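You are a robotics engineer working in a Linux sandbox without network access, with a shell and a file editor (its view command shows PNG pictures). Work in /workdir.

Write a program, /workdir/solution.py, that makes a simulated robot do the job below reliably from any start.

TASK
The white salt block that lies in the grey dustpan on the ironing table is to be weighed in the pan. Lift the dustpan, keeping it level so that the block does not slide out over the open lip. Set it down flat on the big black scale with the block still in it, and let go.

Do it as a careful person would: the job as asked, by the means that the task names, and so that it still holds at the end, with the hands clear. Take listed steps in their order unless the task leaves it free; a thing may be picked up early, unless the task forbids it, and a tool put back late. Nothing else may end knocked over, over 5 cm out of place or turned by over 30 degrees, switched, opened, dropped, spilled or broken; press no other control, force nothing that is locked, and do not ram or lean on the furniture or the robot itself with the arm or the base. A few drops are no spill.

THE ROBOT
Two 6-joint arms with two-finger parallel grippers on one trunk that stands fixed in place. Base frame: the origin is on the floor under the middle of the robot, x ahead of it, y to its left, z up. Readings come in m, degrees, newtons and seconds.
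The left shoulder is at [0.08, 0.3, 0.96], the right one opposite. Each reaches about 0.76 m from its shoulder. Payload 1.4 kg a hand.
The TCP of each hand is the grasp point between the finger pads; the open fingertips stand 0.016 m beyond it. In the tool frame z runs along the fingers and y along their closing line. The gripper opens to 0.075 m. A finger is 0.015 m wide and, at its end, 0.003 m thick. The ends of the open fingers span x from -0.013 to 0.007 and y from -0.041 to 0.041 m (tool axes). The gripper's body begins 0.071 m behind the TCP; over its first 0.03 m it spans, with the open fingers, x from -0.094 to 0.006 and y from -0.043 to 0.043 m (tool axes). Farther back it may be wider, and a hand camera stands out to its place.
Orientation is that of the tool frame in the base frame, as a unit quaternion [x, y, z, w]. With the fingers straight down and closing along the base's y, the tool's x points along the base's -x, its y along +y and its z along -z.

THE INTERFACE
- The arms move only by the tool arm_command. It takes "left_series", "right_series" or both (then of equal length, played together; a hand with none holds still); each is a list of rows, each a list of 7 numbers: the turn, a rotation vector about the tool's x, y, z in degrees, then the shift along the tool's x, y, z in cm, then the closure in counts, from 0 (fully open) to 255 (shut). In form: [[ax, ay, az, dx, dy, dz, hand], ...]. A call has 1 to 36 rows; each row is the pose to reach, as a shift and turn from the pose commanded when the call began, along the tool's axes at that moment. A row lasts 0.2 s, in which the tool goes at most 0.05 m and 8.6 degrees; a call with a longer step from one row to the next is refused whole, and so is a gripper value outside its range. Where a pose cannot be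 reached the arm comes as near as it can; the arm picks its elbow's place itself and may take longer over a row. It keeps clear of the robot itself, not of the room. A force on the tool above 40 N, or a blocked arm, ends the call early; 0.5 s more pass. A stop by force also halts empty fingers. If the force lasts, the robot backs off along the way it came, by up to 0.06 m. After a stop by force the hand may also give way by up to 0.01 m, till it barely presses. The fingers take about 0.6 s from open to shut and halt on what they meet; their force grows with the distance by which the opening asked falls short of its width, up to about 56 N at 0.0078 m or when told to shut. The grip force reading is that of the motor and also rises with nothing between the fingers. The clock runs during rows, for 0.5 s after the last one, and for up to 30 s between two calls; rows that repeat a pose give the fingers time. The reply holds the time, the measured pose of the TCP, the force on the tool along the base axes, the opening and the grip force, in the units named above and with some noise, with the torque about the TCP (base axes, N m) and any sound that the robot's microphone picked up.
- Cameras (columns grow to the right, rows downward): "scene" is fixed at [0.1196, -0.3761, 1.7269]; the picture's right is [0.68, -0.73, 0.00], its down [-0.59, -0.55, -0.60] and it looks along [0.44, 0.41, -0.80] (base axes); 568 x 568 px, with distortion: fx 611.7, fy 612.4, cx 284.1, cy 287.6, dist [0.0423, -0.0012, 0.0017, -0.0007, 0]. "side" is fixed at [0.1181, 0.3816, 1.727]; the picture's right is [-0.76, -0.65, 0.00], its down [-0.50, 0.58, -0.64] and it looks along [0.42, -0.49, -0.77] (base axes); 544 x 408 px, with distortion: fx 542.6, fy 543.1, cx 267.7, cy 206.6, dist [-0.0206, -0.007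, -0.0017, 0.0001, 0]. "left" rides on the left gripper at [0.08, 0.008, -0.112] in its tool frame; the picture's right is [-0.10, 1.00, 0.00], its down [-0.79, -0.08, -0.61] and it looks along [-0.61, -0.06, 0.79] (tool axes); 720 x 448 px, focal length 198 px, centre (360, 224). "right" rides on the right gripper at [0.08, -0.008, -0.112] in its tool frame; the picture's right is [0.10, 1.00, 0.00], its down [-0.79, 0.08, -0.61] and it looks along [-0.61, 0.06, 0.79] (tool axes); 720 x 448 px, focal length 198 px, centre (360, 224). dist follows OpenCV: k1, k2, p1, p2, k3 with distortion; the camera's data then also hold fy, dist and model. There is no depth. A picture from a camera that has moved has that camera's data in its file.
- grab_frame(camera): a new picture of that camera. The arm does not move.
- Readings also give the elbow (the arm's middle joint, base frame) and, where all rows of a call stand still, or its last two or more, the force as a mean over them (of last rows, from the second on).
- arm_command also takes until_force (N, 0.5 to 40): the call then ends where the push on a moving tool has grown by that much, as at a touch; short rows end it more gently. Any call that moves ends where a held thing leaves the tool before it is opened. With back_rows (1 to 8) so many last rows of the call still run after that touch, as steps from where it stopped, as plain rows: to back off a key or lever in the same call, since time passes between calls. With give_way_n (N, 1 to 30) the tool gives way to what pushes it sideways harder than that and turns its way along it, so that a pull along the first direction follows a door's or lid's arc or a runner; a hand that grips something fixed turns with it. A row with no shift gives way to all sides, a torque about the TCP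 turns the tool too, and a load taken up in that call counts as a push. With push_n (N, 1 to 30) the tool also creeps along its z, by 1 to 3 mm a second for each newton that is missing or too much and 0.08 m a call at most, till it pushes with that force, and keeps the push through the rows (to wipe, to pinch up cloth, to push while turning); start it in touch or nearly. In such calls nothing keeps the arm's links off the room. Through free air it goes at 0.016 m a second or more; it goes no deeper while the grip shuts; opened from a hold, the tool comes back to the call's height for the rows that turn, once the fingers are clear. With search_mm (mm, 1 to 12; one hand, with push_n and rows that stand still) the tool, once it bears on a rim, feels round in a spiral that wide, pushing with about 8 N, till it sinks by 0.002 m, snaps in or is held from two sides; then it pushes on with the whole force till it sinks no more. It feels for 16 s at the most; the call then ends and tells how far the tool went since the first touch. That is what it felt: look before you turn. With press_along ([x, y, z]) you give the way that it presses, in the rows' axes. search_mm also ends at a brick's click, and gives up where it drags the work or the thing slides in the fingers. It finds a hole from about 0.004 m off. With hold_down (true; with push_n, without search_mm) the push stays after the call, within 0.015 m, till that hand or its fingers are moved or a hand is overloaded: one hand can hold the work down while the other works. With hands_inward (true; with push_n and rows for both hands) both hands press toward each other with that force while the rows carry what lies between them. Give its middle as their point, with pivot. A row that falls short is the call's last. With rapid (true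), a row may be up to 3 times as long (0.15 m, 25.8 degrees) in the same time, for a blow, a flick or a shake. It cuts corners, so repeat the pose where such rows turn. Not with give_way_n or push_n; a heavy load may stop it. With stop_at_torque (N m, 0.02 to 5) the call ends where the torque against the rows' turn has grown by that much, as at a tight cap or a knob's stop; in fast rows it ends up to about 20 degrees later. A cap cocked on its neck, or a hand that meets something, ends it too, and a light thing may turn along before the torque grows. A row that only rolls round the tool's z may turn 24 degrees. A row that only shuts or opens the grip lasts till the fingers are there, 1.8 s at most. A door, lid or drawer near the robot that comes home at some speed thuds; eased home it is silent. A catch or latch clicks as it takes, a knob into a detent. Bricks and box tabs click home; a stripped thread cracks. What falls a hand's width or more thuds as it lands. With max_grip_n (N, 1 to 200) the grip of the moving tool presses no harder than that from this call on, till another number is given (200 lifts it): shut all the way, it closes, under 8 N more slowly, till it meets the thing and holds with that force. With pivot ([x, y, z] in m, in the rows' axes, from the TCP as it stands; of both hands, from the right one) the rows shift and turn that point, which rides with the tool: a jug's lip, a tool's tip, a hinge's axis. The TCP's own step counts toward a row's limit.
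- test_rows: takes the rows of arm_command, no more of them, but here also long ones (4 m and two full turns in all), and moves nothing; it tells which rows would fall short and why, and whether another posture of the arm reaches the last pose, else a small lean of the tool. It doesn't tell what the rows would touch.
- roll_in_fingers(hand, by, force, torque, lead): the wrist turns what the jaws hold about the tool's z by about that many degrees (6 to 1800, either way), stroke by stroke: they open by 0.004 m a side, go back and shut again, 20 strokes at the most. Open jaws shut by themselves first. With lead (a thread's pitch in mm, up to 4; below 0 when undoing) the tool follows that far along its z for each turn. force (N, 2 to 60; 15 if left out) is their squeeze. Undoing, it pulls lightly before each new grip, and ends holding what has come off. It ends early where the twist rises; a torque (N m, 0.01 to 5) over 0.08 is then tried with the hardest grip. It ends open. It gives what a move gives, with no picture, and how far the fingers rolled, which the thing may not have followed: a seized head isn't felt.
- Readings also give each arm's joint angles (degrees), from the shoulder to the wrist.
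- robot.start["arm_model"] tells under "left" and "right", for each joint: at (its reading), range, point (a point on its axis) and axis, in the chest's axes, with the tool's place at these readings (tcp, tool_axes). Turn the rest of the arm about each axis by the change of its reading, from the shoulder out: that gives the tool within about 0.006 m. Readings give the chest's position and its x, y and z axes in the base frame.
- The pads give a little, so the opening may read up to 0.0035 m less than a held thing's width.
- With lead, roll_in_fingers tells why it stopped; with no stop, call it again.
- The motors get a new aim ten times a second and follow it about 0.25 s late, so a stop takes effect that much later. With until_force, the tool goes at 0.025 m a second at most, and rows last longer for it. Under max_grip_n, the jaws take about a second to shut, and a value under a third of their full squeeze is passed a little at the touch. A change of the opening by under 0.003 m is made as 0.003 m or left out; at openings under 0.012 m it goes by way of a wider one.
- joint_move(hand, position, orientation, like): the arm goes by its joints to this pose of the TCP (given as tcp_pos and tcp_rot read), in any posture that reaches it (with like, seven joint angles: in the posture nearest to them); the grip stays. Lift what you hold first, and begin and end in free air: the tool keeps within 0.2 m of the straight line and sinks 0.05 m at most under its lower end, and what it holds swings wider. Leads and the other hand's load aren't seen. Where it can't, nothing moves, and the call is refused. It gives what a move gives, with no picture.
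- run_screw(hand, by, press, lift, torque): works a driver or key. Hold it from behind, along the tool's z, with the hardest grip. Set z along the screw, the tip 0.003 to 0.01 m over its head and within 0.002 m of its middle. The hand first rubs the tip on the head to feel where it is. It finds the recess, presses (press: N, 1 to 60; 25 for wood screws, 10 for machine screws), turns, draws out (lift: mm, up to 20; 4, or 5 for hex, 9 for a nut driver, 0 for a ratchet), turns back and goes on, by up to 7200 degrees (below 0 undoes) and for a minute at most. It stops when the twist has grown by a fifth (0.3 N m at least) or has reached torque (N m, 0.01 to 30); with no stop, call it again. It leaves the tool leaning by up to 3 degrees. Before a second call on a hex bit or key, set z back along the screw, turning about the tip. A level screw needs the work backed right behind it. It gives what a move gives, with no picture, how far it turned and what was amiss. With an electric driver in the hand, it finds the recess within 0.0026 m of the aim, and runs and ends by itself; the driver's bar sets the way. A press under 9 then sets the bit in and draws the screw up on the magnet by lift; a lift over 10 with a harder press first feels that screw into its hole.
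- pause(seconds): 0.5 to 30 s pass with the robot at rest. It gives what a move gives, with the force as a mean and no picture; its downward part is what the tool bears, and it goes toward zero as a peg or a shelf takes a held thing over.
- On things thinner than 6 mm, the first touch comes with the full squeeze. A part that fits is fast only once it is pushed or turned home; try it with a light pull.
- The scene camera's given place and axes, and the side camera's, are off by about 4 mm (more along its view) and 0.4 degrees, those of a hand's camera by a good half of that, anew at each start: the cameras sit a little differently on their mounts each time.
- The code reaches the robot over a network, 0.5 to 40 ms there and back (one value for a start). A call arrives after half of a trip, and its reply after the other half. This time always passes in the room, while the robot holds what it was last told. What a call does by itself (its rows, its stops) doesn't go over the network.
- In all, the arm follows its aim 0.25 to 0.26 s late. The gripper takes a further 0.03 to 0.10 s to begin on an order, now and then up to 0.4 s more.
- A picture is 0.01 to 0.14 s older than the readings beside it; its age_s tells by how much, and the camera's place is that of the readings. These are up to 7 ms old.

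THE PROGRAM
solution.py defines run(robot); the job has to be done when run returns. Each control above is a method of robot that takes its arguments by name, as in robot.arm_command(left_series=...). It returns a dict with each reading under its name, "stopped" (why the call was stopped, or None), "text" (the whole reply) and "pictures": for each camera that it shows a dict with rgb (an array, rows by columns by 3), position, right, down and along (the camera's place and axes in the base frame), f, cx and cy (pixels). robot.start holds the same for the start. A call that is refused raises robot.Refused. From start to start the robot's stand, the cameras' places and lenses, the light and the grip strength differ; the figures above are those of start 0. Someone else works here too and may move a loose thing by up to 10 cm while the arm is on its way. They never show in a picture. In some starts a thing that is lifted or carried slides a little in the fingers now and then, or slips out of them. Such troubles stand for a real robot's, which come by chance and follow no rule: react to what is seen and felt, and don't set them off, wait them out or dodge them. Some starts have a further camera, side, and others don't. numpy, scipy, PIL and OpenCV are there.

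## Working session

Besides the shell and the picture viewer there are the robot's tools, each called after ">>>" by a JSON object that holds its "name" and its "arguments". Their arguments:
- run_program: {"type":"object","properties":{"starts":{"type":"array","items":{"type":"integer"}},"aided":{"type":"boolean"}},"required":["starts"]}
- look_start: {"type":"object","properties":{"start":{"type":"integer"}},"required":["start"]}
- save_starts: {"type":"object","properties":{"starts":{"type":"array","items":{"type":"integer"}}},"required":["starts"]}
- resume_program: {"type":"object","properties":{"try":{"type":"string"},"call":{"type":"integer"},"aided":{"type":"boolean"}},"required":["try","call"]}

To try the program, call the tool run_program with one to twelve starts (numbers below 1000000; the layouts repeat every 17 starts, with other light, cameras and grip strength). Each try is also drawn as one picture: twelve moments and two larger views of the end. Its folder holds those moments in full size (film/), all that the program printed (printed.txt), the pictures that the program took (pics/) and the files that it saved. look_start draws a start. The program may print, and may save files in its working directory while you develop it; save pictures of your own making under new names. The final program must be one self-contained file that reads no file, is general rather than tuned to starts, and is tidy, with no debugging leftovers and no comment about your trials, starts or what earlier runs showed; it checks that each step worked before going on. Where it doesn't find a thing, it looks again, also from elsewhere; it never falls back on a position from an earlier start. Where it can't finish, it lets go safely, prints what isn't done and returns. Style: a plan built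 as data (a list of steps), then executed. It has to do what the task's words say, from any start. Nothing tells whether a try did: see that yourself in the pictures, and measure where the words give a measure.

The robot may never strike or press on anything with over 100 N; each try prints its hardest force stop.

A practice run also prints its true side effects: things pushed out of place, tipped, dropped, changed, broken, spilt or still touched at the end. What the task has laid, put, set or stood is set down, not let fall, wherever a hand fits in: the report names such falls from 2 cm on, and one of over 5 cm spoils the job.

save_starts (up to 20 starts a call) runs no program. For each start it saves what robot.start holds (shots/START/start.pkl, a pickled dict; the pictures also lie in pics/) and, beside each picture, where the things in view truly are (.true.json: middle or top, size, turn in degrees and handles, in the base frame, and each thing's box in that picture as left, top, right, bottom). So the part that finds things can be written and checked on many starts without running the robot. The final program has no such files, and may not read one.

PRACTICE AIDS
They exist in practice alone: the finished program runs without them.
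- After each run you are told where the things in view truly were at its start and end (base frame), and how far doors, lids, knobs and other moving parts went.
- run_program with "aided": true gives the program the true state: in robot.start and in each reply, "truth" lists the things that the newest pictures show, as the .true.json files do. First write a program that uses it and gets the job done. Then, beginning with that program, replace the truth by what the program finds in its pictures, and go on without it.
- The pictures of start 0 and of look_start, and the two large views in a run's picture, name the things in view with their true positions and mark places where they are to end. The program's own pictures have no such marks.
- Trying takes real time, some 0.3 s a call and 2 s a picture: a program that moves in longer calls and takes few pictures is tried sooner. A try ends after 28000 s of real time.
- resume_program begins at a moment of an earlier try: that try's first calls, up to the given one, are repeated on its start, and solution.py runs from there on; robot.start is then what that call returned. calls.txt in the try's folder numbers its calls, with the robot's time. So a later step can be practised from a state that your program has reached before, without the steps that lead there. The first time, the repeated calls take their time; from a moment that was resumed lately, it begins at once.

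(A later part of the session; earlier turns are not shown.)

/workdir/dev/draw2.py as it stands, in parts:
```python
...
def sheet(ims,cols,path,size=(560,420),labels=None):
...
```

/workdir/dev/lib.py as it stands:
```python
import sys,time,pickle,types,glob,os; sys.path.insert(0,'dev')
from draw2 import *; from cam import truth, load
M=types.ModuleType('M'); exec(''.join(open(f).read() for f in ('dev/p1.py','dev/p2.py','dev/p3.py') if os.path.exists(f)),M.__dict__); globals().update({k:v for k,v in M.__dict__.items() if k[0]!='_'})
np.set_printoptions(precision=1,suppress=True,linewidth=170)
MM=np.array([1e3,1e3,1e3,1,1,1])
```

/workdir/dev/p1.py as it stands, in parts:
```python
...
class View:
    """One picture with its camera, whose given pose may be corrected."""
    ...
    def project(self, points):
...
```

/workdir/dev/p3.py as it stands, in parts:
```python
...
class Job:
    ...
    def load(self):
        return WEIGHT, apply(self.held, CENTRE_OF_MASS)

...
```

View /workdir/dev/o.png

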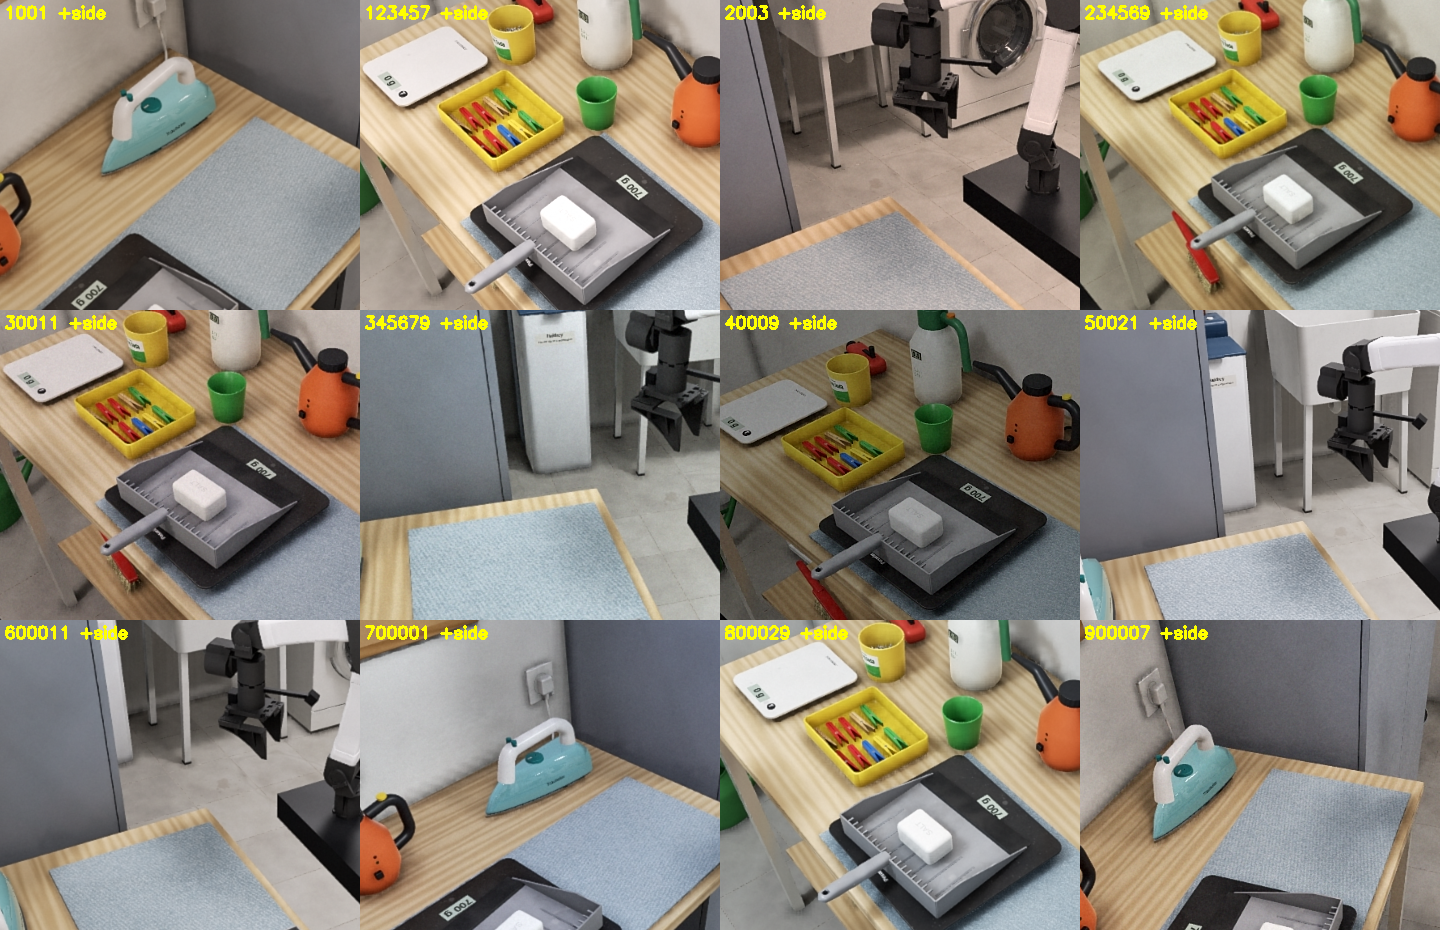

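View /workdir/runs/021_start600011/film.png

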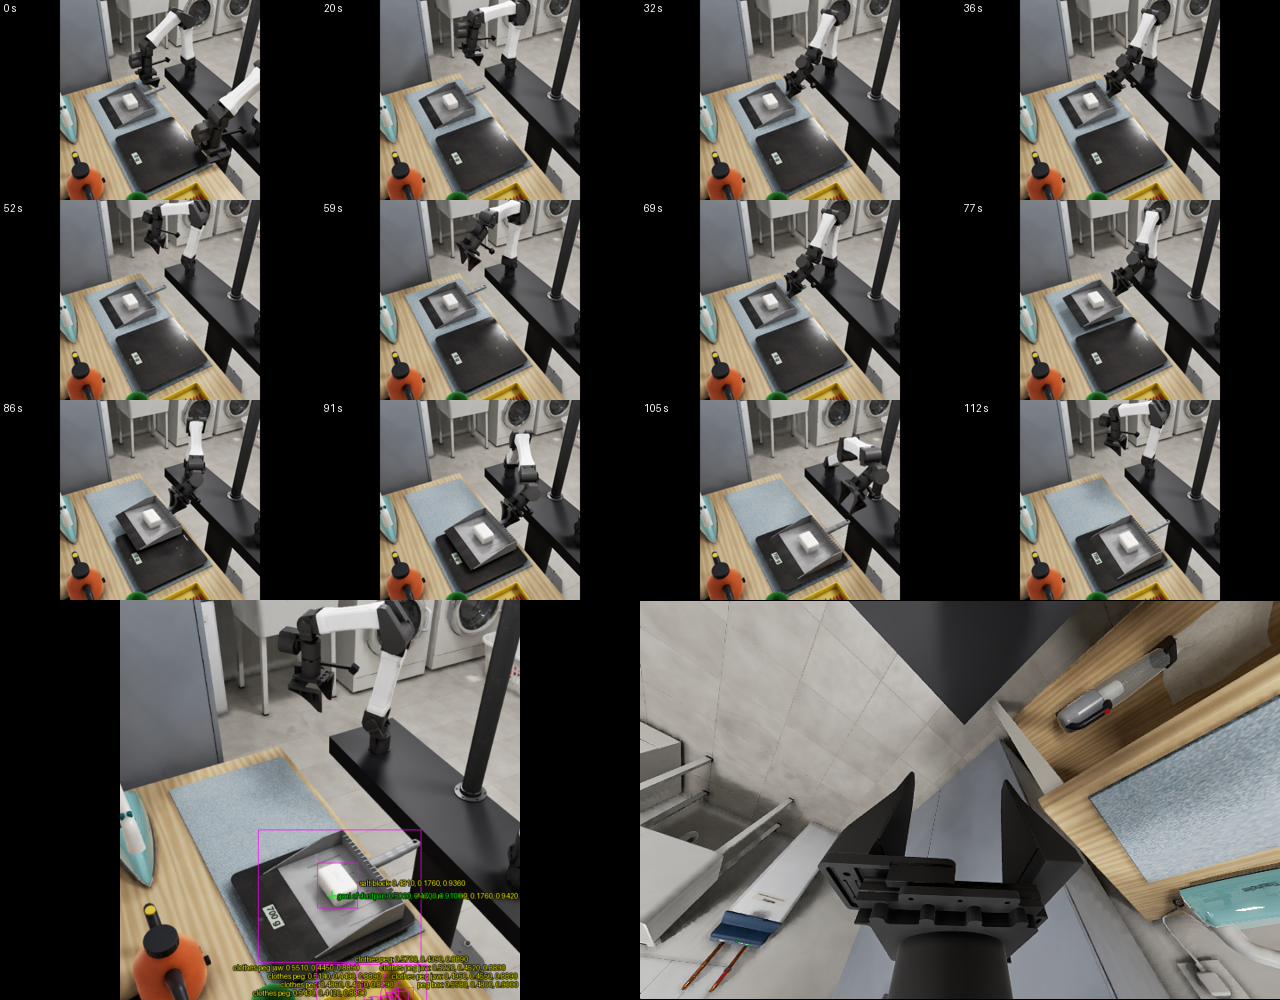

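```bash
cd /workdir; cat > dev/t42.py <<'EOF'
from lib import *
ims=[];lab=[]
for d in sorted(glob.glob('runs/021_start*')):
    pic=load(sorted(glob.glob(d+'/pics/*_scene.png'))[-1]); im=pic['rgb'][...,::-1]
    u,v=View(pic).project(np.array([0.5,0.155,0.91])).astype(int)
    ims.append(im[max(0,v-140):v+140,max(0,u-170):u+170]); lab.append(d[14:])
sheet(ims,4,'dev/o.png',size=(360,300),labels=lab)
EOF
python dev/t42.py
```

```text
(no output)
```

View /workdir/dev/o.png

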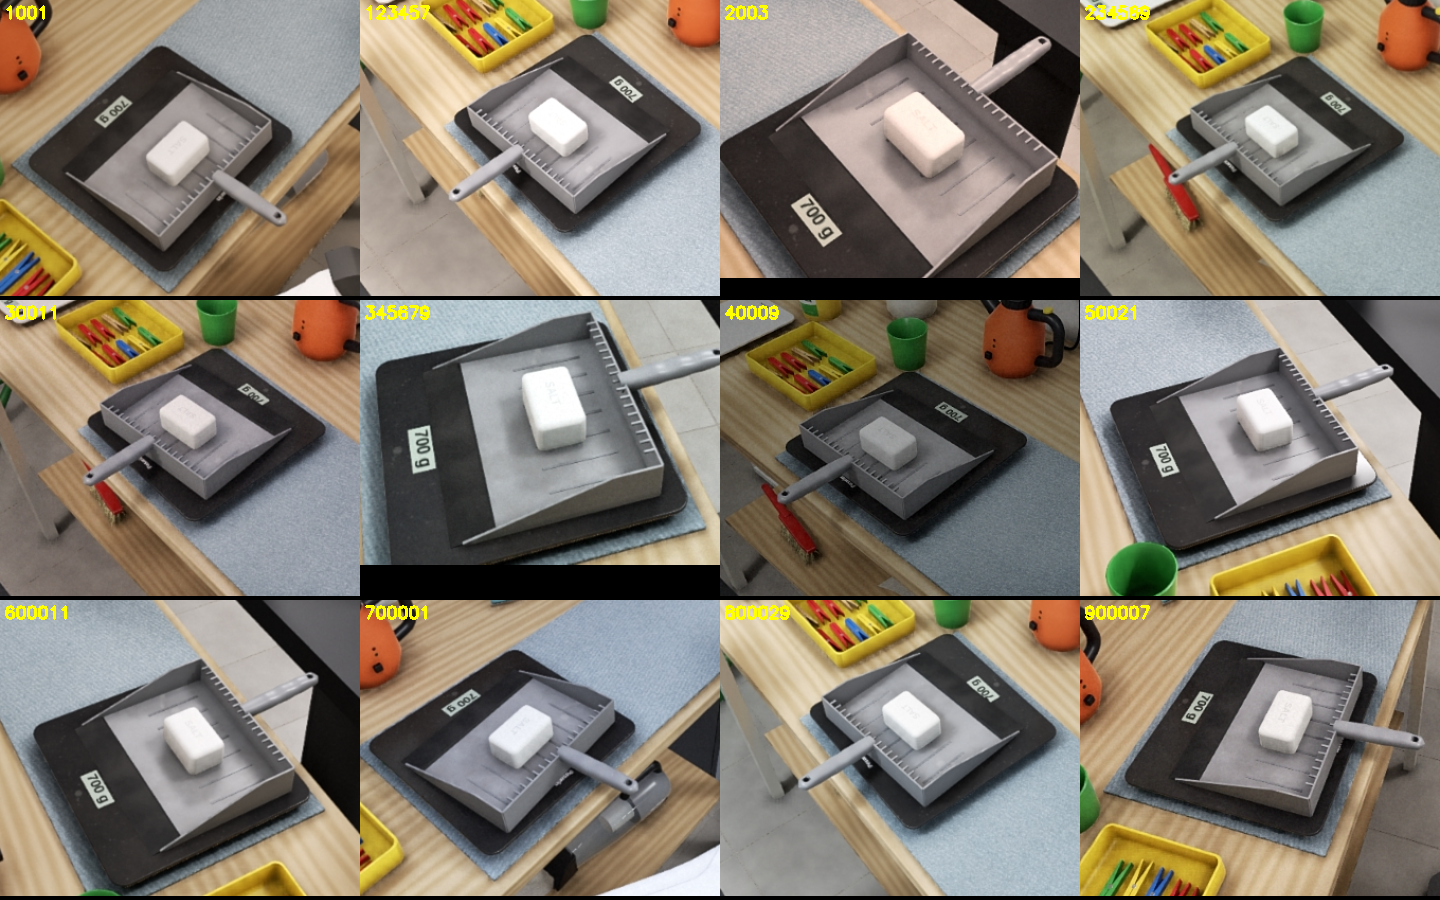

